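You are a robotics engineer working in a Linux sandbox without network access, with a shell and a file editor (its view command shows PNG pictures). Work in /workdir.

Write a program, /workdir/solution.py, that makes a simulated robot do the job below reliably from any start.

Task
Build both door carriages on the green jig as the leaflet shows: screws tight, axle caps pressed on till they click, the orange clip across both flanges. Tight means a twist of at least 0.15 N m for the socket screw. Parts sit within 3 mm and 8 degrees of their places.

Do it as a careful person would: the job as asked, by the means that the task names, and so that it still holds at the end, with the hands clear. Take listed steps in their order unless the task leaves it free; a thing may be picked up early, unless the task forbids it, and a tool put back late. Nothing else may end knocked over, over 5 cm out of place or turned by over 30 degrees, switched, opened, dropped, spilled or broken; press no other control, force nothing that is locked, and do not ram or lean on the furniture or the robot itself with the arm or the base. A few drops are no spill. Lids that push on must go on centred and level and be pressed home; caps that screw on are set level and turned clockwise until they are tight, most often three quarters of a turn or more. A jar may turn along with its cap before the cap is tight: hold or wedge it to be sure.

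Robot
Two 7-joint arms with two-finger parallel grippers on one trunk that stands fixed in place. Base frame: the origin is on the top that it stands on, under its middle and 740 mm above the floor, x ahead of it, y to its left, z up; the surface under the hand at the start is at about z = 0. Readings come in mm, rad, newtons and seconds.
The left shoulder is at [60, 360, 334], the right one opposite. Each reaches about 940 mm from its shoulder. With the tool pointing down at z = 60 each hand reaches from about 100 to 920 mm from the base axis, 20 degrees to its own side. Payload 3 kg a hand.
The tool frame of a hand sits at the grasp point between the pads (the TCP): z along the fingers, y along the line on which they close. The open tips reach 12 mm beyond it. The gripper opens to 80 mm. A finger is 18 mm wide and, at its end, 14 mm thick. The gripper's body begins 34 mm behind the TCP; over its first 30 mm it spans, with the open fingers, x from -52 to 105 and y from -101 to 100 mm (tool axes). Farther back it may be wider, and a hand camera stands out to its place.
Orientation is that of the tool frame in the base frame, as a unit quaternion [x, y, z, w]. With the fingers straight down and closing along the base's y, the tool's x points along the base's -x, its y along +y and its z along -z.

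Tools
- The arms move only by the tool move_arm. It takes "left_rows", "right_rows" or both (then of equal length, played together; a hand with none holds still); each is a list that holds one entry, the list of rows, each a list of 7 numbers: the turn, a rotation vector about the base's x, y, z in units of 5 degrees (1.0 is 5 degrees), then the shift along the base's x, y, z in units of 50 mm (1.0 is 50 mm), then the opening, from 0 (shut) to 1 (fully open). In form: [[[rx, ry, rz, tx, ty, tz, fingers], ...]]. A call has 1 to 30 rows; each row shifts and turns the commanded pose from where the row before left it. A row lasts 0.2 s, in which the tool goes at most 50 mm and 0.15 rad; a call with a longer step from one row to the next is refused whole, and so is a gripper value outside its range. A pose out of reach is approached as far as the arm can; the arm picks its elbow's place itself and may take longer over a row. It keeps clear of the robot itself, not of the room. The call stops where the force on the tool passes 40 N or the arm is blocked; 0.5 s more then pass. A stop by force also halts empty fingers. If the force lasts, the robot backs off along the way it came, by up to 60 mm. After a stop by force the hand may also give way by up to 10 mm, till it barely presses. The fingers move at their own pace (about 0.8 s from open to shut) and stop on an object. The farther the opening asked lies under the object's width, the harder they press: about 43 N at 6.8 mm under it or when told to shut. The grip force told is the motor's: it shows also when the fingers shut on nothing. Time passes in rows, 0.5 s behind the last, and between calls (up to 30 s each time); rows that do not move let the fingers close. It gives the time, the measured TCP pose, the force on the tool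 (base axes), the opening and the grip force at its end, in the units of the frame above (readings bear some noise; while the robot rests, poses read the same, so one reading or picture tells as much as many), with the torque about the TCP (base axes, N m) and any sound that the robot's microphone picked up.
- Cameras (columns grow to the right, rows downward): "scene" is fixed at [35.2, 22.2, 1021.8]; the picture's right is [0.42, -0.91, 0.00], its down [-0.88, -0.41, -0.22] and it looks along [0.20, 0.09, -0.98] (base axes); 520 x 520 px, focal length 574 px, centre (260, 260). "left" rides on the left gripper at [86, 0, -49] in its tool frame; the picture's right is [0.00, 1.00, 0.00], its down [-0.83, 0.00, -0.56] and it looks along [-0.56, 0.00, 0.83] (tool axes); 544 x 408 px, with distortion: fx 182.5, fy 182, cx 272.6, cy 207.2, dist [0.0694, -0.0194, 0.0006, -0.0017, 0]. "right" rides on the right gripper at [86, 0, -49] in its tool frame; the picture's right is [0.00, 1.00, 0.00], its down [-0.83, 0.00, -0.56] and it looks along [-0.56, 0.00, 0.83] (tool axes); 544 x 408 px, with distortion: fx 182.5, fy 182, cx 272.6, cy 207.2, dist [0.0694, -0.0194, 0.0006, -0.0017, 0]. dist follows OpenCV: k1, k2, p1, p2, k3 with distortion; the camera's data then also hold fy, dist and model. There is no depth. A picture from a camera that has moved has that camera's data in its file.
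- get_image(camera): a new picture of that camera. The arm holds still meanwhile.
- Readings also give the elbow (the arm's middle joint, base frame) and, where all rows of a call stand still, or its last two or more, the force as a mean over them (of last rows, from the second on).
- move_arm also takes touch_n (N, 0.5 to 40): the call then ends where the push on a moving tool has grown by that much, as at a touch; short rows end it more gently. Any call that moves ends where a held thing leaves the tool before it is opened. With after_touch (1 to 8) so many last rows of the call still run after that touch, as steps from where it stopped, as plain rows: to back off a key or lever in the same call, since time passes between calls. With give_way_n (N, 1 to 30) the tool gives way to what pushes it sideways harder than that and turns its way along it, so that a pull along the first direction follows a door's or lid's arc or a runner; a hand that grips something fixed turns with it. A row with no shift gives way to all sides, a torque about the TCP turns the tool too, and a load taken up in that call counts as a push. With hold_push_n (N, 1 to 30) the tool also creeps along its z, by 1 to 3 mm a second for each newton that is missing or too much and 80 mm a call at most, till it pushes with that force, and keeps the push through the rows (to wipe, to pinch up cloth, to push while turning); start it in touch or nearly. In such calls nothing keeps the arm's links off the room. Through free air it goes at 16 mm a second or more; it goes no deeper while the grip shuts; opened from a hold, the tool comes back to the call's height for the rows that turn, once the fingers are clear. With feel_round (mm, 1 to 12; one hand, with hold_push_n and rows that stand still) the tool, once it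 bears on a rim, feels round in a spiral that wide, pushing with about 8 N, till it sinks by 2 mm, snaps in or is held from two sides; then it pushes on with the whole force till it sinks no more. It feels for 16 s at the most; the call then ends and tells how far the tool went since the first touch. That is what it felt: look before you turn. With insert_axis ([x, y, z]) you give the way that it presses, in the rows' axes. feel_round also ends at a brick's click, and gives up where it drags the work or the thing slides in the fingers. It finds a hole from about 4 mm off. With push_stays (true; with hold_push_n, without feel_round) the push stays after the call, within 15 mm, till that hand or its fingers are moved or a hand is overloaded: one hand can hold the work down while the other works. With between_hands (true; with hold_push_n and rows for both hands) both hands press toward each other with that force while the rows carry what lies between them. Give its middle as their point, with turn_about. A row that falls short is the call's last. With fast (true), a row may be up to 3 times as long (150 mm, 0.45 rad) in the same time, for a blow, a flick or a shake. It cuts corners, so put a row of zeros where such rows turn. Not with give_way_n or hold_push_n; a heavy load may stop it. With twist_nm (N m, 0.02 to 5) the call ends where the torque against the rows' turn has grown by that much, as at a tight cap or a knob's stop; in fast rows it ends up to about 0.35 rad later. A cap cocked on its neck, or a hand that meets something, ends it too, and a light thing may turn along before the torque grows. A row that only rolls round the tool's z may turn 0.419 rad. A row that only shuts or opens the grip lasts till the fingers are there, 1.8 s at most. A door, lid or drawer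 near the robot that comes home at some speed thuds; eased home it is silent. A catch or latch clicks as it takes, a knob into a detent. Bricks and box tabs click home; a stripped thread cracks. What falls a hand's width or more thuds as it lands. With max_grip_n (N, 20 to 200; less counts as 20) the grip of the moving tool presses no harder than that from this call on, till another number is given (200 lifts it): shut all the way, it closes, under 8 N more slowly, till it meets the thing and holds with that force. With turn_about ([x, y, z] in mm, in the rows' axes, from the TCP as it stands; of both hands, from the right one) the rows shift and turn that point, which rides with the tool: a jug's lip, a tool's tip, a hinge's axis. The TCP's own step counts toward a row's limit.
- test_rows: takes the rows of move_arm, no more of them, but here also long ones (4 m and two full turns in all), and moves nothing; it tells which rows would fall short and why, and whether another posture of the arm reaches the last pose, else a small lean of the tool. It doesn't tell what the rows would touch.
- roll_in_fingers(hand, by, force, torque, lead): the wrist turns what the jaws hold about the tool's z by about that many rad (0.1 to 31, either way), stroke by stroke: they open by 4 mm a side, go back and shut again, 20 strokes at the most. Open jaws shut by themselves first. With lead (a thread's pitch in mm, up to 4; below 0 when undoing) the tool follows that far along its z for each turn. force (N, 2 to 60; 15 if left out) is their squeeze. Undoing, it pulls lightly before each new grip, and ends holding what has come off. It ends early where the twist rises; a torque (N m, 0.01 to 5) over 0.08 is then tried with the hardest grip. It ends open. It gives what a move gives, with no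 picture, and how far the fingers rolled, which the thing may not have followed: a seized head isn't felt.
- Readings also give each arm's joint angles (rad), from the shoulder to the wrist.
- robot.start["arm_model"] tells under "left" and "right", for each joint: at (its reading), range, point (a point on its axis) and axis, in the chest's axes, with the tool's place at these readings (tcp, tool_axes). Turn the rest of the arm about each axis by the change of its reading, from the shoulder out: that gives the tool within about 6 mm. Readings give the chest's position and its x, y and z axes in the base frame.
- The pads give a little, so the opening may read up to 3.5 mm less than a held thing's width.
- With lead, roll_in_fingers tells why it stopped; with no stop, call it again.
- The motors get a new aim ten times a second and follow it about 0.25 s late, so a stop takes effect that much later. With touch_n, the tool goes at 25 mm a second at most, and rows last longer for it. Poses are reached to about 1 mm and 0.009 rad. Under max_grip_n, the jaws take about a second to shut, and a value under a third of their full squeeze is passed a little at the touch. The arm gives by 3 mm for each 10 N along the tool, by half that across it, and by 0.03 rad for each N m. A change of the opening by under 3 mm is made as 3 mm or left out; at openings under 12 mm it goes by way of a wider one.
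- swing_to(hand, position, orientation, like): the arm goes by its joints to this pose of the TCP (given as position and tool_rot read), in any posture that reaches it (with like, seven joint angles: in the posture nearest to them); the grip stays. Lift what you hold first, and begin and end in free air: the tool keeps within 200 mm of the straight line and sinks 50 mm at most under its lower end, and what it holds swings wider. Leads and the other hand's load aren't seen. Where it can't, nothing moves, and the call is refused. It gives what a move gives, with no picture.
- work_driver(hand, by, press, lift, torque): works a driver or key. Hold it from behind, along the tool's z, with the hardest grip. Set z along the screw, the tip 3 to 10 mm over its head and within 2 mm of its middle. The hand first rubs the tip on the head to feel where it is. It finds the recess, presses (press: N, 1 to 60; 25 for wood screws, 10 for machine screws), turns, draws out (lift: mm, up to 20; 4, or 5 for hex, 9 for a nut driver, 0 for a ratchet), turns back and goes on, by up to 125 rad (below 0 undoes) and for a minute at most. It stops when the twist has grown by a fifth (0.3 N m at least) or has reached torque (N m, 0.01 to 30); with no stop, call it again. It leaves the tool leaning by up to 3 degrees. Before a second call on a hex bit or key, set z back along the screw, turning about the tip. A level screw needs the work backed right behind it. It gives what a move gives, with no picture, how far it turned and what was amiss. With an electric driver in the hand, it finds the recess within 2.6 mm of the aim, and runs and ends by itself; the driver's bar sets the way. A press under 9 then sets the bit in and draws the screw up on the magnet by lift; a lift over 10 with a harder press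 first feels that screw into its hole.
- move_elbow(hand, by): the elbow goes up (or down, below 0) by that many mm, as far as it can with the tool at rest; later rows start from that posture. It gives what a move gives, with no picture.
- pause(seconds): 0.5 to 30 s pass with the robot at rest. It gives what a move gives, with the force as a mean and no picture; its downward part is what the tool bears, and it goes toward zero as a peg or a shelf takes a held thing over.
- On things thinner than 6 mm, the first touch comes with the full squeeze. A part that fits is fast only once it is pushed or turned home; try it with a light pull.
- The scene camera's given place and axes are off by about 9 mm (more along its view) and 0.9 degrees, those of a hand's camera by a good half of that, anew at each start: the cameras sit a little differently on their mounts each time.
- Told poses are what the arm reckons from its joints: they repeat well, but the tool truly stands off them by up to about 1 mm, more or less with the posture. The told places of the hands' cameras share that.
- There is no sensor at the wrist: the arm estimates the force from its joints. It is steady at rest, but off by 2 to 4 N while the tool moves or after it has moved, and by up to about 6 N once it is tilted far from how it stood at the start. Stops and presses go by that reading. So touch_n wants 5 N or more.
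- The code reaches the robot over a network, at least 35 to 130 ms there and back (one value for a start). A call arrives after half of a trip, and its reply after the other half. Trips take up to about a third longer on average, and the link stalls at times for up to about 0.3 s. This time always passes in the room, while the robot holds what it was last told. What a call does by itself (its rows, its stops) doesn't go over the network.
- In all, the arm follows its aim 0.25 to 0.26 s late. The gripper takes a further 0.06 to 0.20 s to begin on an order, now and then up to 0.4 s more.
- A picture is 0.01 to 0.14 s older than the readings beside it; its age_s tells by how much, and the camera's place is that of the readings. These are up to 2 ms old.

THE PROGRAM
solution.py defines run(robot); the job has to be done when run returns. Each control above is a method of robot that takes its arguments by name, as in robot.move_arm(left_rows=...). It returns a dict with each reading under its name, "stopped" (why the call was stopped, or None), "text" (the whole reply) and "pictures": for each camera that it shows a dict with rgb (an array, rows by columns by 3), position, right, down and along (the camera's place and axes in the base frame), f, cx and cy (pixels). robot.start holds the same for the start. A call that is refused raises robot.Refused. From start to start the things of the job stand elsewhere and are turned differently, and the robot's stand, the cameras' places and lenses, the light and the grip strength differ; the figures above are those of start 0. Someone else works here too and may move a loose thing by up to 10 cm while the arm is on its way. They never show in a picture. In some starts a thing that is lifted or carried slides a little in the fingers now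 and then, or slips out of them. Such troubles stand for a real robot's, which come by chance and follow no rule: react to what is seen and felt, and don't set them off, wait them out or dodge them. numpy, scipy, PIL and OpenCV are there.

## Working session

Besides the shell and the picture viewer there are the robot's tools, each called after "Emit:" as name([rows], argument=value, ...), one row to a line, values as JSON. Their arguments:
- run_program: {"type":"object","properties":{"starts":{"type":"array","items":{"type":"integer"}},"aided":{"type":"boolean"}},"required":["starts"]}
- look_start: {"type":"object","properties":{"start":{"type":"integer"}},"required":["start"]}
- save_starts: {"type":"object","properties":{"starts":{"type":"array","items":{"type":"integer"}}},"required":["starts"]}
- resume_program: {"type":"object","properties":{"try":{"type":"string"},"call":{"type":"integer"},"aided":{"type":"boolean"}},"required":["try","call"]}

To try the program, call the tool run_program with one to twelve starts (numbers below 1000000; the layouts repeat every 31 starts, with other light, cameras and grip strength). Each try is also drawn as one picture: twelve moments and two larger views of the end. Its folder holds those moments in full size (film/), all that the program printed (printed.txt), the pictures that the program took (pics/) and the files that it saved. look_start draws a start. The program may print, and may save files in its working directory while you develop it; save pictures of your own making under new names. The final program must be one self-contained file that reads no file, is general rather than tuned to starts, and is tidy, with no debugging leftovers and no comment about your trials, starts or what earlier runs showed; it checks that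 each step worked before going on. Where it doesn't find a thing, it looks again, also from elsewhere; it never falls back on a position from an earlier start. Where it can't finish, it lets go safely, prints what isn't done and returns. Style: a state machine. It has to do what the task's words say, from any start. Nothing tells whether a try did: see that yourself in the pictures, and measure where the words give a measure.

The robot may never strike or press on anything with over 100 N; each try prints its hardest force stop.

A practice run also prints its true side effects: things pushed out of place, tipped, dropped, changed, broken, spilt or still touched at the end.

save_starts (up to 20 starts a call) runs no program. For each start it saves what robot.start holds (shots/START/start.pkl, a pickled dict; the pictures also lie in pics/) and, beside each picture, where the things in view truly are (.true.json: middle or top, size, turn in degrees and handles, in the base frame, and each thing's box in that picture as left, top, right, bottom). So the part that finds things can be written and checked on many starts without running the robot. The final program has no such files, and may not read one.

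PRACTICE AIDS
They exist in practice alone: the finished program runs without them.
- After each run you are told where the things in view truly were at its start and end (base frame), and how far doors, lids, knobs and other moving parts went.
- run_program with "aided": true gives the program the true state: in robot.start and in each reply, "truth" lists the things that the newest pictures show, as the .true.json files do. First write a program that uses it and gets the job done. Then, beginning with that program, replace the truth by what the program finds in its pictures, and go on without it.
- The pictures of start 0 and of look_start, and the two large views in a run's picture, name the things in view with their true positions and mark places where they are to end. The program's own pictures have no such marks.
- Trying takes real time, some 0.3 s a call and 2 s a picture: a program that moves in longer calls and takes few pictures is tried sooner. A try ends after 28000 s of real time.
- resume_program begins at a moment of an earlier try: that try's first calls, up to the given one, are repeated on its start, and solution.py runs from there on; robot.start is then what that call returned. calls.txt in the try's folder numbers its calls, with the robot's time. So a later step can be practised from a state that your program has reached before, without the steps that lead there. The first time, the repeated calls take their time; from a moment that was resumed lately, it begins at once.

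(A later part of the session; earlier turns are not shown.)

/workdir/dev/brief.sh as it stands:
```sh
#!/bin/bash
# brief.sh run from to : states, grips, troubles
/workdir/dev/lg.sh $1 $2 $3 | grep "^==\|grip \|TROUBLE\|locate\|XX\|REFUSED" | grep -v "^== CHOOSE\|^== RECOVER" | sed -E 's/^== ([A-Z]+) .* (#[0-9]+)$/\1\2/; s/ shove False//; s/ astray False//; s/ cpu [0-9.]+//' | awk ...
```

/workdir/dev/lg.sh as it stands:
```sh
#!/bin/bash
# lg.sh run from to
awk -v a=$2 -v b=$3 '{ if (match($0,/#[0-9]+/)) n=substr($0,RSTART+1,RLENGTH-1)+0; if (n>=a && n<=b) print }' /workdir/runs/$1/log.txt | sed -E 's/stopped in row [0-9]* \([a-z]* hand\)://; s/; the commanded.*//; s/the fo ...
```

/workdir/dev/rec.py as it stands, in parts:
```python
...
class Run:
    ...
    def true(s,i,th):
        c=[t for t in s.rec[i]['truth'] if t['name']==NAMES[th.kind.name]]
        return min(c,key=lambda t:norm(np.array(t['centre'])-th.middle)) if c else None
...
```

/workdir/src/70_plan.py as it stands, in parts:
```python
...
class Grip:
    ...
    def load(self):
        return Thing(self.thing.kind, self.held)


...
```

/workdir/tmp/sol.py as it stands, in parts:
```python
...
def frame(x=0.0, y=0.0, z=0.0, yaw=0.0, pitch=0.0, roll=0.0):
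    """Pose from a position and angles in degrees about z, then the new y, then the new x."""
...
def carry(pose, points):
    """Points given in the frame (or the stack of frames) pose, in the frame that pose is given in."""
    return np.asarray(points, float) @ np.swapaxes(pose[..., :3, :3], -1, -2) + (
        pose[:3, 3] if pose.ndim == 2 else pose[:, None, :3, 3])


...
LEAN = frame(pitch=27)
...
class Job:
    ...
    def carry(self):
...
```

Emit:
run_program(starts=[17], aided=true)

```text
start 17: the program ran to its end; ended at 1044 s after 721 calls; force stops 1, the hardest at 40 N; side effects: none; picture: runs/043_start17/film.png
truly, at the start (base frame, mm): roller bracket middle [247.0, 258.0, 13.0], turned 63.0 degrees; anti-jump block middle [407.0, -569.0, 11.0], turned 96.0 degrees; door wheel middle [518.0, 99.0, 6.0], turned -64.0 degrees; door wheel middle [273.0, 113.0, 6.0], turned 119.0 degrees; roller bracket middle [132.0, -90.0, 13.0], turned -98.0 degrees; anti-jump block middle [184.0, -201.0, 11.0], turned -32.0 degrees; door wheel middle [355.0, 91.0, 6.0], turned 101.0 degrees; door wheel middle [371.0, 419.0, 6.0], turned -57.0 degrees; pair clip middle [228.0, -470.0, 9.0], turned -65.0 degrees; socket screw middle [385.0, -152.0, 5.0], turned -130.0 degrees; axle cap middle [300.0, -511.0, 6.0], turned -103.0 degrees; axle cap middle [422.0, -300.0, 6.0], turned -5.0 degrees; socket screw middle [396.0, -339.0, 5.0], turned -110.0 degrees; axle cap middle [381.0, -299.0, 6.0], turned 119.0 degrees; axle cap middle [299.0, -374.0, 6.0], turned 124.0 degrees; leaflet middle [631.0, -209.0, 133.0], turned -91.0 degrees
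truly, at the end (base frame, mm): roller bracket middle [316.0, -45.0, 31.0], turned -90.0 degrees; anti-jump block middle [323.0, -195.0, 33.0], turned -90.0 degrees; door wheel middle [332.0, -8.0, 30.0], turned 146.0 degrees; door wheel middle [332.0, -158.0, 30.0], turned 104.0 degrees; roller bracket middle [316.0, -195.0, 31.0], turned -90.0 degrees; anti-jump block middle [323.0, -45.0, 33.0], turned -90.0 degrees; door wheel middle [332.0, -82.0, 30.0], turned 86.0 degrees; door wheel middle [331.0, -232.0, 30.0], turned -147.0 degrees; pair clip middle [284.0, -121.0, 42.0], turned -90.0 degrees; socket screw middle [310.0, -45.0, 31.0], turned -4.0 degrees; axle cap middle [332.0, -158.0, 43.0], turned 17.0 degrees; axle cap middle [332.0, -82.0, 43.0], turned -4.0 degrees; socket screw middle [310.0, -195.0, 31.0], turned -4.0 degrees; axle cap middle [332.0, -8.0, 43.0], turned 44.0 degrees; axle cap middle [332.0, -232.0, 43.0], turned 166.0 degrees; hex key middle [470.0, -453.0, 54.0], turned -64.0 degrees
Both carriages are built.
clock 1044 real 1760 cpu 54 calls 721 stage 4 search 0 inspect 2 shove 1 approach 21
#59 APPROACH bracket: the screw is not where it was
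```

```bash
cd /workdir; dev/brief.sh 043_start17 0 330 | cut -c1-260; echo; dev/lg.sh 043_start17 50 100; grep -n "passed\|40 N\|stopped" runs/043_start17/log.txt | grep -v "changed by as much\|torque grew" | cut -c1-260
```

```text
SURVEY#0 
 grip screw [395.6,-339.5,5.4] right direct=False yaw 121 tilt 0 at [12.2,2.4,14.2] w 27 op 44.0 cost 22.2
APPROACH#51 
 !! TROUBLE the screw is not where it was
INSPECT#60 
 locate screw [395.3,-339.2,5.2] tilt 80 out 0.72 sup 0.66 shown 0.65 TRUE d=[0.7,0.2,-0.2] yaw=-110.0 tilt=79
 grip screw [395.3,-339.2,5.4] right direct=False yaw -64 tilt -0 shove [-52,-25.7,0] at [46.4,11.5,13.9] w 0 op 0 cost 23.9
SHOVE#67 INSPECT#74 
 locate screw [350.7,-363.7,5.1] tilt 77 out 0.77 sup 0.75 shown 1.00 TRUE d=[0.3,-0.3,-0.1] yaw=-99.0 tilt=79
 grip bracket [246.4,258.4,13] right direct=True yaw -117 tilt 0 at [0,-31.5,20.5] w 4 op 19.0 cost 1.2
APPROACH#80 PICK#84 CARRY#91 FIT#97 CHECK#102 
 grip bracket [131.9,-89.6,13] right direct=False yaw 82 tilt 22 at [44.5,-31.5,22.5] w 4 op 19.0 cost 12.1
APPROACH#103 PICK#107 STAGE#112 
 grip bracket [150,-59.2,13] left direct=True yaw 150 tilt -11 at [0.8,-31.5,20.5] w 4 op 19.0 cost 6.4
APPROACH#118 PICK#128 CARRY#133 FIT#138 CHECK#145 
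 grip block [184.1,-200.2,11] left direct=True yaw -122 tilt -11 at [0,0.8,16] w 22 op 37.0 cost 5.1
APPROACH#146 PICK#150 CARRY#155 FIT#160 CHECK#165 
 grip block [407.3,-569.5,11] right direct=True yaw 6 tilt -11 at [0,0.8,16] w 22 op 37.0 cost 5.5
APPROACH#166 PICK#174 CARRY#179 FIT#185 CHECK#193 
 grip screw [383.5,-151,5.4] right direct=True yaw -4 tilt 41 at [24.2,0,16.7] w 13 op 28.0 cost 2.2
APPROACH#194 PICK#198 CARRY#205 FIT#214 CHECK#221 TIGHTEN#222 
 grip screw [350.7,-363.7,5.4] right direct=False yaw 26 tilt 11 at [22.4,0,15.4] w 13 op 28.0 cost 2.9
APPROACH#328 

 #50 look l [19]
 loose [('block',[407.3,-569.5,11],1.7),('clip',[227.6,-469.5,8.8],1.8),('cap',[298.5,-373.8,5.1],1.6),('cap',[299.8,-511,5.1],1.6),('cap',[380.3,-298.6,5.1],1.6),('cap',[421.8,-300.1,5.1],1.7),('scre
== CHOOSE None #50
 #51 test every row is in reach
 grip screw [395.6,-339.5,5.4] right direct=False yaw 121 tilt 0 shove False astray False at [12.2,2.4,14.2] w 27 op 44.0 cost 22.2 cpu 5.6
== APPROACH left bracket #51
 #52 98.1 l n=19  at [372.2,565.8,260.4] F[-1.4,0.2,2] op 80.0  
 #53 100.1 swing l n=0  at [350.1,588,262.9] F[0.6,-1.1,0.3] op 80.0  
 #54 101.8 l n=5  at [245.5,654.8,270.1] F[-0.9,-0.5,1.4] op 80.0  
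 #55 test every row is in reach
 #56 108.2 r n=28  at [404.3,-336.5,78.7] F[0.7,0.6,2.4] op 44.1  
 #57 109.2 r n=2  at [394.6,-338.2,49.3] F[-0.2,0.3,1.5] op 44.1  
 #58 test every row is in reach
 #59 look r [20]
 refit screw ['ON_TOP'] moved [0,0,0] turn [0,0,0] sup 0.00 out 00 fill 0.00 -> [395.6,-339.5,5.4] 13.3 TRUE d=[0.4,0.5,-0.4] yaw=-110.0 tilt=79
 !! TROUBLE the screw is not where it was
== RECOVER left bracket #59
 #60 111.2 r n=5  at [394.5,-337.9,99.1] F[-0.7,0.1,1.2] op 44.1  
== CHOOSE left bracket #60
== INSPECT left bracket #60
 #61 113.1 r n=6  at [376.1,-327.6,79.8] F[0.2,0.2,0.8] op 80.0  
 #62 look r [21]
 #63 117.5 r n=18  at [416.1,-328.2,79.1] F[-0.8,-1,1.4] op 80.0  
 #64 look r [22]
 #65 122.0 r n=18  at [396.2,-362.2,81] F[1.6,0.3,1.1] op 80.0  
 #66 look r [23]
 locate screw [395.3,-339.2,5.2] tilt 80 out 0.72 sup 0.66 shown 0.65 TRUE d=[0.7,0.2,-0.2] yaw=-110.0 tilt=79
== CHOOSE left bracket #66
 #67 test every row is in reach
 grip screw [395.3,-339.2,5.4] right direct=False yaw -64 tilt -0 shove [-52,-25.7,0] astray False at [46.4,11.5,13.9] w 0 op 0 cost 23.9 cpu 5.3
== SHOVE left bracket #67
 #68 test every row is in reach
 #69 130.5 r n=5  at [425.6,-319.5,49] F[0.5,0.2,1.3] op 0.0  
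 #70 test every row is in reach
 #71 133.0 r n=9 {'touch_n': 9} at [425.8,-319.8,14] F[0,0.7,2] op 0.0  
 #72 136.7 r n=15 {'touch_n': 9} at [372.9,-346.1,13.5] F[0.4,1.1,1.5] op 0.0  
 #73 137.5 r n=1  at [377,-344.1,13.4] F[-0.3,1.4,0.6] op 0.0  
 #74 138.9 r n=4  at [376.3,-344,53.6] F[-0.8,0.5,0.4] op 0.0  
== CHOOSE left bracket #74
== INSPECT left bracket #74
 #75 142.6 r n=15  at [390.9,-339.2,71.4] F[1.1,0.5,0] op 79.8  
 #76 look r [24]
 #77 147.7 r n=21  at [350.1,-358.1,82.5] F[0,-0.4,1.9] op 79.8  
 #78 look r [25]
 #79 150.5 r n=10  at [351.3,-362.4,83.5] F[-0.8,1.1,-1] op 79.8  
 #80 look r [26]
 locate screw [350.7,-363.7,5.1] tilt 77 out 0.77 sup 0.75 shown 1.00 TRUE d=[0.3,-0.3,-0.1] yaw=-99.0 tilt=79
== CHOOSE left bracket #80
 grip bracket [246.4,258.4,13] right direct=True yaw -117 tilt 0 shove False astray False at [0,-31.5,20.5] w 4 op 19.0 cost 1.2 cpu 0.2
== APPROACH left bracket #80
 #81 test every row is in reach
 #82 157.1 r n=21  at [273.6,244.8,75.7] F[0.2,0,0.4] op 19.4  
 #83 test every row is in reach
 #84 look r [27]
 refit bracket ['ON_TOP'] moved [0,0,0] turn [0,0,0] sup 0.72 out 0.92 fill 0.97 -> [245.9,258.3,13] 62.6 TRUE d=[1.1,-0.3,0] yaw=63.0 tilt=0
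== PICK left bracket #84
 #85 158.8 r n=3  at [275.7,242.7,44] F[0.7,-0.2,0.2] op 19.4  
 #86 159.8 r n=2  at [274.2,244.7,45.2] F[0.5,0.9,0.3] op 19.4  
 #87 160.8 r n=2  at [273.8,243.9,43.8] F[1,1.2,0.5] op 19.4  
 #88 162.6 r n=6 {'touch_n': 9} at [274.8,243.8,20.8] F[-0.8,-0.1,1.1] op 19.4  
 #89 163.7 r n=1  at [274.7,243.7,21] F[-0.5,0.3,1] op 4.0  
 #90 look r [28]
 refit bracket ['GRIPPED'] moved [0.2,0,0] turn [0,0,-0.2] sup 0.53 out 0.69 fill 0.91 -> [246.4,258.1,13] 62.4 TRUE d=[0.6,-0.1,0] yaw=62.0 tilt=0
 #91 165.1 r n=3  at [274.4,243.5,42.9] F[0.1,1.2,-2.9] op 4.0  
== CARRY left bracket #91
 #92 171.7 r n=28  at [222.9,-22.8,65.8] F[-0.2,1.5,-1.4] op 4.0  
 #93 173.7 r n=7  at [285.5,-44.2,78] F[-0.2,-0.6,-2.5] op 4.0  
 #94 look r [29]
 refit bracket ['STEADY'] moved [0.2,0,0.1] turn [0.1,0,0] sup 0.75 out 0.68 fill 0.93 -> [316.6,-44.4,70.1] -90.0 TRUE d=[0.4,-0.6,-0.1] yaw=-90.0 tilt=0
 refit bracket ['SLID'] moved [0.2,0,0.2] turn [0.1,0,0] sup 0.75 out 0.68 fill 0.93 -> [316.6,-44.4,70.1] -90.0 TRUE d=[0.4,-0.6,-0.1] yaw=-90.0 tilt=0
 refit jig ['SETTLED'] moved [-0.2,0.5,0] turn [0,0,0.1] sup 0.59 out 0.47 fill 0.81 -> [314.9,-119.2,13.4] -89.8 
 #95 175.3 r n=4  at [285.5,-44.2,53.3] F[-0.1,0.3,-2] op 4.0  
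 #96 176.4 r n=2  at [284.4,-43.8,52.5] F[-0.1,0.1,-2.3] op 4.0  
 #97 177.4 r n=2  at [284.8,-45.3,53.9] F[-0.9,0.2,-2] op 4.0  
== FIT left bracket #97
 #98 look r [30]
 refit bracket ['STEADY'] moved [0.2,0,0.1] turn [0.1,0,0] sup 0.77 out 0.69 fill 0.92 -> [316.2,-45.2,45.9] -89.6 TRUE d=[0.8,0.2,0.1] yaw=-90.0 tilt=0
 refit bracket ['SLID'] moved [0.1,-0.1,0.2] turn [0,0,0] sup 0.76 out 0.69 fill 0.92 -> [316.2,-45.2,45.9] -89.6 TRUE d=[0.8,0.2,0.1] yaw=-90.0 tilt=0
 refit jig ['SETTLED'] moved [0.2,0,0] turn [0,0,-0.1] sup 0.78 out 0.40 fill 0.50 -> [315.1,-119.2,13.4] -90.0 
 #99 178.6 r n=2  at [285.4,-44.1,52.4] F[-0.5,-0.7,-1.5] op 4.0  
 #100 181.3 r n=8 {'touch_n': 7} at [285.1,-44.4,39.1] F[-0.5,0.1,-1.7] op 4.0  [" TOUCH
278:      #190 316.8 move_ r n=3 {'hold_push_n': 8, 'feel_round': 4} at [323.6, -194.3, 37.8] F[1.8, -1.3, 1.0] op 21.5  ['the right tool went since the first touch: [-1.6, 1.2, 0.0]', 'stopped in row 3 (right hand): it sank and bears again, or is held from tw
557:      #418 625.9 move_ l n=1  at [308.8, -195.3, 52.2] F[0.8, -1.5, 1.4] op 10.6 T[0.1, 0.26, 0.22] g32.0 ['stopped in row 1 (left hand): the force on the tool passed its limit at 40 N (the readings are from after the stop); the commanded pose is now the m
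795:      #576 828.9 move_ l n=3 {'hold_push_n': 25, 'feel_round': 4} at [331.7, -7.5, 51.1] F[-0.8, 0.2, 1.9] op 15.0  ['the left tool went since the first touch: [-0.2, -0.1, -6.7]', 'heard: snap', 'stopped in row 3 (left hand): it sank and bears again, or i
830:      #595 852.2 move_ l n=3 {'hold_push_n': 25, 'feel_round': 4} at [332.0, -81.3, 50.5] F[1.4, 0.8, 0.6] op 15.0  ['the left tool went since the first touch: [-0.1, 0.8, -1.1]', 'heard: snap', 'stopped in row 3 (left hand): it sank and bears again, or is
868:      #617 886.5 move_ r n=3 {'hold_push_n': 25, 'feel_round': 4} at [331.6, -156.1, 51.5] F[0.2, -0.4, -2.3] op 14.6  ['the right tool went since the first touch: [-0.6, 0.0, -1.3]', 'heard: snap', 'stopped in row 3 (right hand): it sank and bears again, 
945:      #665 956.7 move_ l n=3 {'hold_push_n': 25, 'feel_round': 4} at [332.6, -231.9, 50.6] F[-0.8, -0.3, 2.1] op 14.6  ['the left tool went since the first touch: [-0.1, -0.4, -1.4]', 'heard: snap', 'stopped in row 3 (left hand): it sank and bears again, o
```

```bash
cd /workdir; dev/lg.sh 042_start14 76 104; echo ......; dev/lg.sh 042_start14 814 828;  echo ......; dev/lg.sh 042_start15 56 84
```

```text
 #76 107.8 l n=1  at [212.3,-179.7,18.7] F[-1.8,-1.2,3.9] op 28.6  
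 #77 109.1 l n=4  at [229.2,-179.8,54.5] F[-1,-0.7,2.7] op 28.6  
== CHOOSE left bracket #77
 #78 test left hand would fall short: row 2 (row 2: the arm would meet the robot's body; short by 10.0 mm and 0.0 rad; no clear posture reaches the last pose from here; it does with the tool turned by
 #79 test left hand would fall short: row 2 (row 2: the arm would meet the robot's body; short by 34.0 mm and 0.0 rad; no clear posture reaches the last pose from here; it does with the tool turned by
 #80 test left hand would fall short: row 2 (row 2: the arm would meet the robot's body; short by 6.0 mm and 0.0 rad; no clear posture reaches the last pose from here; it does with the tool turned by 
 #81 test every row is in reach
 grip wheel [120.3,254.2,5.8] left direct=False yaw -45 tilt 53 shove False astray False at [2.3,-2.3,16] w 34 op 42.0 cost 17.4 cpu 3.1
== APPROACH left bracket #81
 #82 test every row is in reach
 #83 115.9 l n=14  at [133.3,242,47.7] F[-0.6,-0.4,2.8] op 41.7  
 #84 test every row is in reach
 #85 look l [23]
 refit wheel ['ON_TOP'] moved [0,0,0] turn [0,0,0] sup 0.90 out 0.87 fill 0.85 -> [119.5,254.6,5.8] 0 TRUE d=[-0.5,0.4,0.2] yaw=6.0 tilt=0
== PICK left bracket #85
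 #86 117.1 l n=2  at [129.7,245.6,38.1] F[-0.4,1,2.9] op 41.7  
 #87 118.1 l n=2  at [128.7,244.9,38] F[-0.8,0.6,2.6] op 41.7  
 #88 119.0 l n=2  at [129,245.1,36.9] F[-0.6,0.3,1.9] op 41.7  
 #89 120.8 l n=6 {'touch_n': 9} at [122,252.3,19.9] F[0.1,-1,1] op 41.7  
 #90 121.6 l n=1  at [122.8,250.6,23.2] F[0,-0.3,1.6] op 41.7  
 !! TROUBLE the fingers met something on their way to the wheel
== RECOVER left bracket #90
 #91 123.1 l n=5  at [138.3,235.3,67.7] F[0.2,-0.2,1.7] op 41.7  
== CHOOSE left bracket #91
== INSPECT left bracket #91
 #92 127.5 l n=15  at [313.9,566.1,223.3] F[-0.5,1.2,1.8] op 41.7  
 #93 130.2 swing l n=0  at [294.9,599.2,238.2] F[-0.8,-0.5,1.1] op 41.7  
 #94 131.5 l n=3  at [244.1,656.1,271.3] F[-2.5,-0.3,2.1] op 41.7  
 #95 137.7 r n=28  at [298.5,153.3,106.3] F[0.3,0.6,-1.1] op 80.0  
 #96 138.5 r n=1  at [264.4,169.6,95.7] F[0.8,-1.2,-0.3] op 80.0  
 #97 140.7 swing r n=0  at [226.2,185.4,83.1] F[0.2,0.1,-1.4] op 80.0  
 #98 141.8 r n=3  at [149.5,203,59.4] F[0.4,-0.5,-0.7] op 80.0  
 #99 look r [24]
 #100 148.2 r n=28  at [125.9,168.1,228.5] F[0.9,0.1,-1.2] op 80.0  
 #101 150.2 r n=7  at [135.2,227,122.2] F[-0.2,-0.3,-0.9] op 80.0  
 #102 look r [25]
 #103 152.1 r n=6  at [146.7,238.7,123.4] F[1,-0.3,-0.3] op 80.0  
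 #104 look r [26]
 locate wheel [119.8,254.3,5.7] tilt 2 out 0.41 sup 0.79 shown 1.00 TRUE d=[-0.8,0.7,0.3] yaw=6.0 tilt=0
 refit wheel ['ON_TOP'] moved [0,-0.3,0] turn [0,0,0] sup 0.83 out 0.86 fill 0.84 -> [119.5,254.3,5.8] 0 TRUE d=[-0.5,0.7,0.2] yaw=6.0 tilt=0
 refit wheel ['ON_TOP'] moved [0.2,-0.3,0] turn [0,0,0] sup 0.77 out 0.87 fill 0.93 -> [119.7,254.3,5.8] 0 TRUE d=[-0.7,0.7,0.2] yaw=6.0 tilt=0
 refit wheel ['ON_TOP'] moved [0.3,0,0] turn [0,0,0] sup 0.76 out 0.87 fill 0.94 -> [119.8,254.6,5.8] 0 TRUE d=[-0.8,0.4,0.2] yaw=6.0 tilt=0
== CHOOSE left bracket #104
 grip screw [318,114.7,23] right direct=False yaw 173 tilt -0 shove False astray False at [13,0,14.2] w 27 op 42.0 cost 7.1 cpu 1.8
== APPROACH left bracket #104
......
 #814 look r [88]
 refit screw ['STEADY'] moved [0,0,0] turn [0,0,0] sup 0.37 out 0.36 fill 0.42 -> [311.2,4.4,35] -90.0 TRUE d=[-1.2,-0.4,-4] yaw=107.0 tilt=0
 refit screw ['STEADY'] moved [-0.1,0,0.1] turn [0,0,0] sup 0.59 out 0.34 fill 0.25 -> [311.1,4.4,31.1] -90.0 TRUE d=[-1.1,-0.4,-0.1] yaw=107.0 tilt=0
== CHOOSE screw in the right bracket #814
 grip wheel [130.5,198.5,5.8] right direct=True yaw 150 tilt -11 shove False astray False at [0.7,-0.4,15.4] w 34 op 49.0 cost 2.9 cpu 0.8
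== APPROACH wheel on the left axle of the left bracket #814
 #815 test every row is in reach
 #816 905.9 r n=8  at [135.6,195.7,70.6] F[1.8,0,-0.7] op 48.8  
 #817 test every row is in reach
 #818 look r [89]
 refit wheel ['ON_TOP'] moved [0,0,0] turn [0,0,0] sup 0.63 out 0.88 fill 0.91 -> [130.4,199.2,5.8] 0.0 TRUE d=[-0.4,-0.2,0.2] yaw=7.0 tilt=0
== PICK wheel on the left axle of the left bracket #818
 #819 907.3 r n=3  at [133.1,196.7,38.7] F[2.6,0.1,0.8] op 48.8  
 #820 908.3 r n=2  at [133.1,198.2,38.7] F[1.5,-0.5,0.1] op 48.8  
 #821 909.3 r n=2  at [133.3,197.4,39.6] F[1.2,-0.7,0.6] op 48.8  
 #822 911.2 r n=7 {'touch_n': 9} at [131.6,198.8,14.8] F[2.6,-0.1,1.1] op 48.8  
 #823 912.6 r n=1  at [131.4,198.8,14.7] F[2.3,0.4,-0.4] op 0.0  
 !! TROUBLE the fingers did not close on the wheel
== RECOVER wheel on the left axle of the left bracket #823
 #824 913.8 r n=1  at [131.4,198.8,14.7] F[2.2,0.6,-0.3] op 19.9  
 #825 915.3 r n=5  at [135.4,195.9,63.8] F[2.1,-0.3,-0.5] op 19.9  
== CHOOSE wheel on the left axle of the left bracket #825
== INSPECT wheel on the left axle of the left bracket #825
 #826 921.8 r n=28  at [184.4,174.1,117.6] F[4.3,0.7,-1.4] op 80.0  
 #827 922.9 r n=3  at [190.2,200.2,59] F[2.7,1.9,-0.9] op 80.0  
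 #828 look r [90]
......
 #56 97.2 l n=3  at [428.6,199.1,44.5] F[-0.4,-1.1,0.9] op 18.7  
 #57 99.0 l n=6 {'touch_n': 9} at [427.8,199.1,20.4] F[0.4,-0.2,0.6] op 18.7  
 #58 99.9 l n=1  at [427.3,198.6,20.4] F[0.9,0.5,1.6] op 3.7  
 #59 look l [21]
 refit bracket ['GRIPPED'] moved [0.5,0.4,0] turn [0,0,-0.2] sup 0.65 out 0.77 fill 0.93 -> [454.6,182.9,13] -123.0 TRUE d=[-0.6,0.1,0] yaw=-123.0 tilt=0
 #60 101.3 l n=3  at [427.2,198.9,42.2] F[0.4,1.1,-3.2] op 3.7  
== CARRY left bracket #60
 #61 105.5 l n=17  at [286.3,-47,78.8] F[1.8,-0.2,-3.1] op 3.7  
 #62 look l [22]
 refit bracket ['STEADY'] moved [-0.2,-0.4,0.1] turn [0,0,0] sup 0.69 out 0.81 fill 0.94 -> [317.7,-45.2,71.7] -90.2 TRUE d=[-0.7,0.2,-0.7] yaw=-90.0 tilt=0
 refit bracket ['SLID'] moved [-0.2,-0.3,0.2] turn [0,0,0] sup 0.69 out 0.80 fill 0.94 -> [317.6,-45.2,71.8] -90.2 TRUE d=[-0.6,0.2,-0.8] yaw=-90.0 tilt=0
 refit jig ['SETTLED'] moved [-0.7,0.3,0] turn [0,0,0.3] sup 0.56 out 0.42 fill 0.84 -> [315.7,-119.9,13.4] -90.0 
 #63 107.0 l n=4  at [285.7,-47,53] F[0.8,-0.7,-1.1] op 3.7  
 #64 108.0 l n=2  at [284.9,-46.6,52.1] F[1.1,-1.4,-2] op 3.7  
== FIT left bracket #64
 #65 look l [23]
 refit bracket ['STEADY'] moved [-0.2,-0.4,0.1] turn [0,0,0] sup 0.71 out 0.83 fill 0.94 -> [316.4,-44.8,44.7] -89.7 TRUE d=[-0.4,-0.2,-0.7] yaw=-90.0 tilt=1
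 refit bracket ['SLID'] moved [-0.2,-0.3,0.2] turn [0,0,0] sup 0.72 out 0.84 fill 0.94 -> [316.4,-44.8,44.8] -89.7 TRUE d=[-0.4,-0.2,-0.8] yaw=-90.0 tilt=1
 refit jig ['SETTLED'] moved [0,-0.2,0] turn [0,0,0.2] sup 0.43 out 0.40 fill 0.58 -> [315.6,-120,13.4] -89.8 
 #66 109.2 l n=2  at [285.1,-46.6,52.1] F[-0.4,-2.1,-2.8] op 3.7  
 #67 110.2 l n=2  at [284.6,-47.6,52] F[-0.4,-0.1,-2.5] op 3.7  
 #68 111.2 l n=2  at [285.2,-46.8,53.1] F[0.8,1,-2.7] op 3.7  
 #69 113.1 l n=8 {'touch_n': 7} at [285.3,-47,44] F[1,0.7,-1.9] op 3.7  [" TOUCH
 #70 130.1 l n=3 {'hold_push_n': 8,'feel_round': 4} at [285.4,-47.3,43.6] F[6.2,2.2,3.1] op 3.7  ['the left tool went since the first touch: [0,-0.2,-0.4]']
 #71 131.3 l n=4 {'touch_n': 7} at [285.4,-47.3,43.7] F[5.1,-0.5,-0.4] op 3.7  [" TOUCH
 #72 148.3 l n=3 {'hold_push_n': 8,'feel_round': 4} at [285.6,-47.6,43] F[2.7,5.7,7.1] op 3.9  ['the left tool went since the first touch: [0.1,-0.1,-0.4]']
 !! TROUBLE the left bracket did not go down
== RECOVER left bracket #72
 #73 149.9 l n=5  at [284,-49,90.2] F[1.7,0,-3.2] op 3.7  
== STAGE left bracket #73
 #74 look l [24]
 refit bracket ['STEADY'] moved [-0.3,0,0] turn [0,0,0.1] sup 0.25 out 0.71 fill 0.92 -> [314.6,-46.1,82.8] -87.9 TRUE d=[-0.6,0.1,-4.8] yaw=-88.0 tilt=1
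 refit bracket ['SLID'] moved [-0.4,0,-4.2] turn [-0.1,0,0.1] sup 0.55 out 0.82 fill 0.94 -> [314.5,-46.1,78.7] -87.9 TRUE d=[-0.5,0.1,-0.7] yaw=-88.0 tilt=1
 #75 155.5 l n=23  at [165,-31.5,49.2] F[1.1,0,-4.2] op 3.7  
 #76 156.3 l n=1  at [164.5,-32.7,36.9] F[0.3,0.3,-2.7] op 3.7  
 #77 157.9 l n=7 {'touch_n': 6} at [165.3,-32.2,32] F[0.2,-0.9,-1.4] op 3.7  [" TOUCH
 #78 158.9 l n=1  at [164.2,-32,32] F[-0.2,-0.1,0.6] op 18.9  
 #79 160.3 l n=4  at [164.5,-31.9,71.8] F[0.7,-0.3,-1.1] op 18.9  
== CHOOSE left bracket #79
== INSPECT left bracket #79
 #80 165.5 l n=23  at [150.6,-96.2,109.2] F[-0.8,0,0.6] op 79.7  
 #81 look l [25]
 #82 169.4 l n=15  at [168,-60.1,115.2] F[-1,0.1,-0.1] op 79.7  
 #83 look l [26]
 #84 172.9 l n=14  at [150.8,-77.4,114.3] F[-0.2,-0.2,-0.1] op 79.7  
```

```bash
cd /workdir; ls -t tmp | grep -i "leaf\|\.png" | head -40; ls start0/pics; ls pics | head
```

```text
a.png
leaf.py
b.png
m2.png
m1.png
m0.png
000_left.json
000_left.png
000_right.json
000_right.png
000_scene.json
000_scene.png
```

```bash
cd /workdir; cat tmp/leaf.py | head -40; ls runs | head -80
```

```text
exec(open('/workdir/dev/rec.py').read())
R=Run('025_start3'); leaf=[P for n,P in R.d['fixtures'] if n=='leaflet'][0]
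ys,zs=np.meshgrid(np.arange(215,-215,-0.4),np.arange(300,0,-0.4)); pts=carry(leaf,np.c_[0*ys.ravel(),ys.ravel(),zs.ravel()])
best=np.full(len(pts),1e9); im=np.zeros((len(pts),3),np.uint8)
for i in range(len(R.rec)):
    v=R.view(i); ok=v.shows(pts); d=v.depth(pts); way=unit(pts-v.eye); q=np.where(ok&(d>0),d*d/norm(pts-v.eye)/np.maximum(np.abs(way@leaf[:3,0]),.01)*norm(pts-v.eye)/np.maximum(d,1),1e9)
    if (q<best).sum()<1000: continue
    px=np.float32(v.project(pts)).reshape(*ys.shape,2); c=cv2.remap(v.rgb,px,None,cv2.INTER_CUBIC).reshape(-1,3); m=q<best; im[m]=c[m]; best[m]=q[m]
cv2.imwrite('/workdir/tmp/a.png',im.reshape(*ys.shape,3)[...,::-1])
002_start1
003_start0
004_start0
005_start0
006_start0
007_start0
008_start0
009_start0
010_start0
010_start31
011_start31
012_start31
013_start31
014_start31
015_start31
016_start31
017_start31
018_start31
019_start31
020_start31
021_start1
022_start0
022_start1
022_start10
022_start11
022_start2
022_start3
022_start4
022_start5
022_start6
022_start7
022_start8
022_start9
023_start31
024_start31
025_start3
025_start6
026_start10
026_start7
026_start8
026_start9
027_start0
027_start1
027_start11
027_start2
027_start5
027_start6
028_start11
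029_start11
030_start11
031_start34
031_start36
031_start37
031_start38
031_start40
031_start41
032_start11
032_start2
032_start3
032_start4
032_start7
032_start8
033_start0
033_start1
033_start10
033_start5
033_start6
033_start9
034_start0
035_start6
036_start1
037_start1
038_start1
039_start1
040_start1
041_start0
041_start1
041_start10
041_start3
041_start6
```

```bash
cd /workdir; sed -i "s/R=Run('025_start3')/R=Run(sys.argv[1])/" tmp/leaf.py; python tmp/leaf.py 043_start17; cp tmp/a.png tmp/leaf17.png;  python tmp/leaf.py 025_start3; cp tmp/a.png tmp/leaf3.png
```

```text
(no output)
```

View /workdir/tmp/leaf3.png

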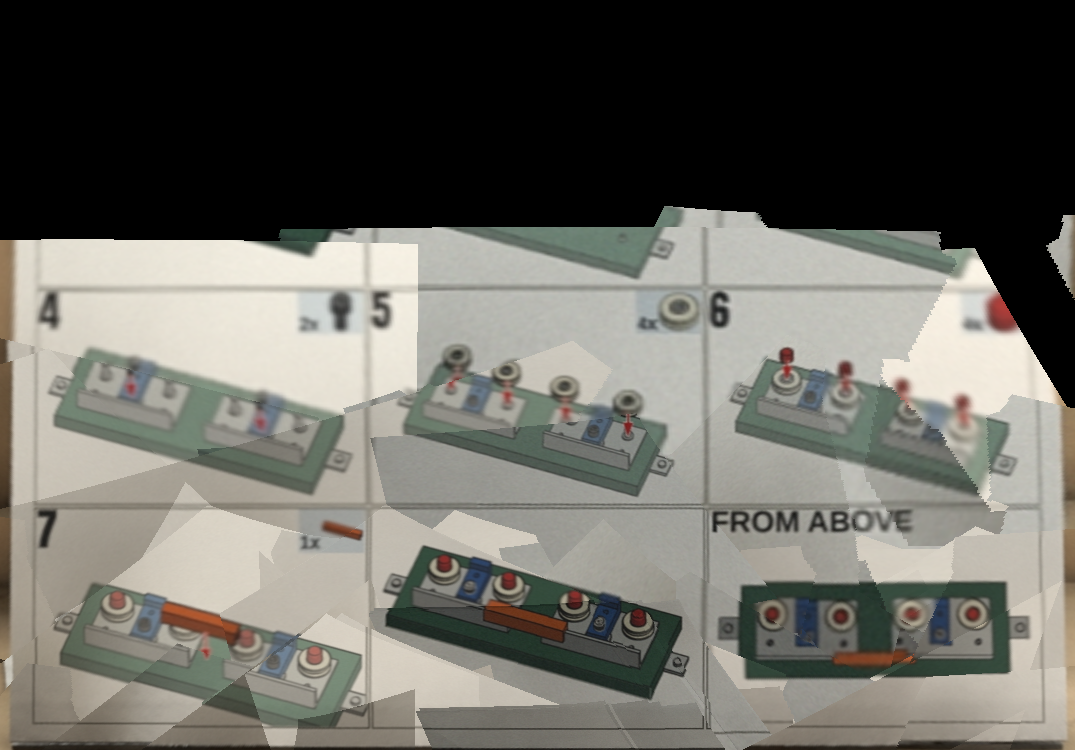

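View /workdir/tmp/leaf17.png

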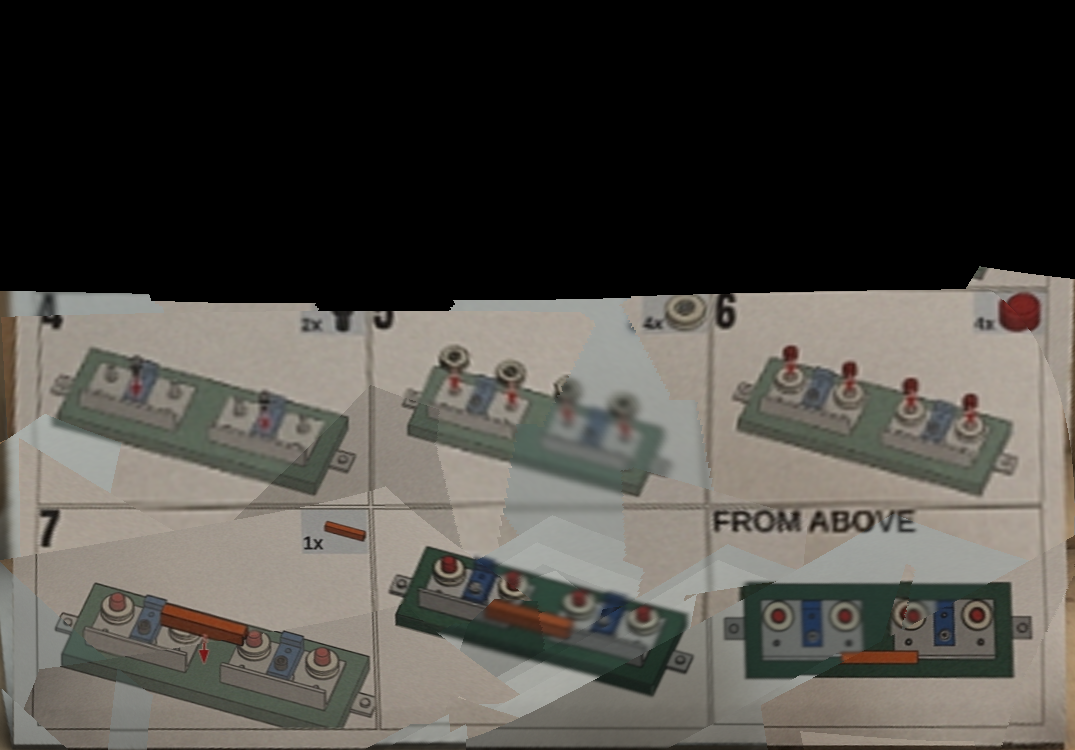

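```bash
cd /workdir; cat > tmp/leaf2.py <<'EOF'
import sys; sys.path.insert(0,'/workdir/dev')
from rec import *
import json
tiles=[]
for k in range(12):
    d=pickle.load(open(f'shots/{k}/start.pkl','rb')); p=d['pictures']['scene']
    T=json.load(open(glob.glob(f'shots/{k}/pics/*scene*.true.json')[0]))
    T=T if isinstance(T,list) else T.get('things',T)
    l=[t for t in T if t['name']=='leaflet']
    if not l: continue
    c=np.array(l[0]['centre'],float); 
    leaf=frame(*c)@LEAN
    ys,zs=np.meshgrid(np.arange(225,-225,-0.6),np.arange(160,30,-0.6)); pts=carry(leaf,np.c_[0*ys.ravel(),ys.ravel(),zs.ravel()])-np.array(p['position'])
    z=pts@np.array(p['along']); u=pts@np.array(p['right'])/z*p['f']+p['cx']; v=pts@np.array(p['down'])/z*p['f']+p['cy']
    im=cv2.remap(np.asarray(p['rgb']),np.float32(u.reshape(ys.shape)),np.float32(v.reshape(ys.shape)),cv2.INTER_CUBIC)
    tiles.append(im)
cv2.imwrite('tmp/a.png',np.hstack([np.vstack(tiles[:4]),np.vstack(tiles[4:8])])[...,::-1]); print(len(tiles))
EOF
python tmp/leaf2.py
```

```text
10
```

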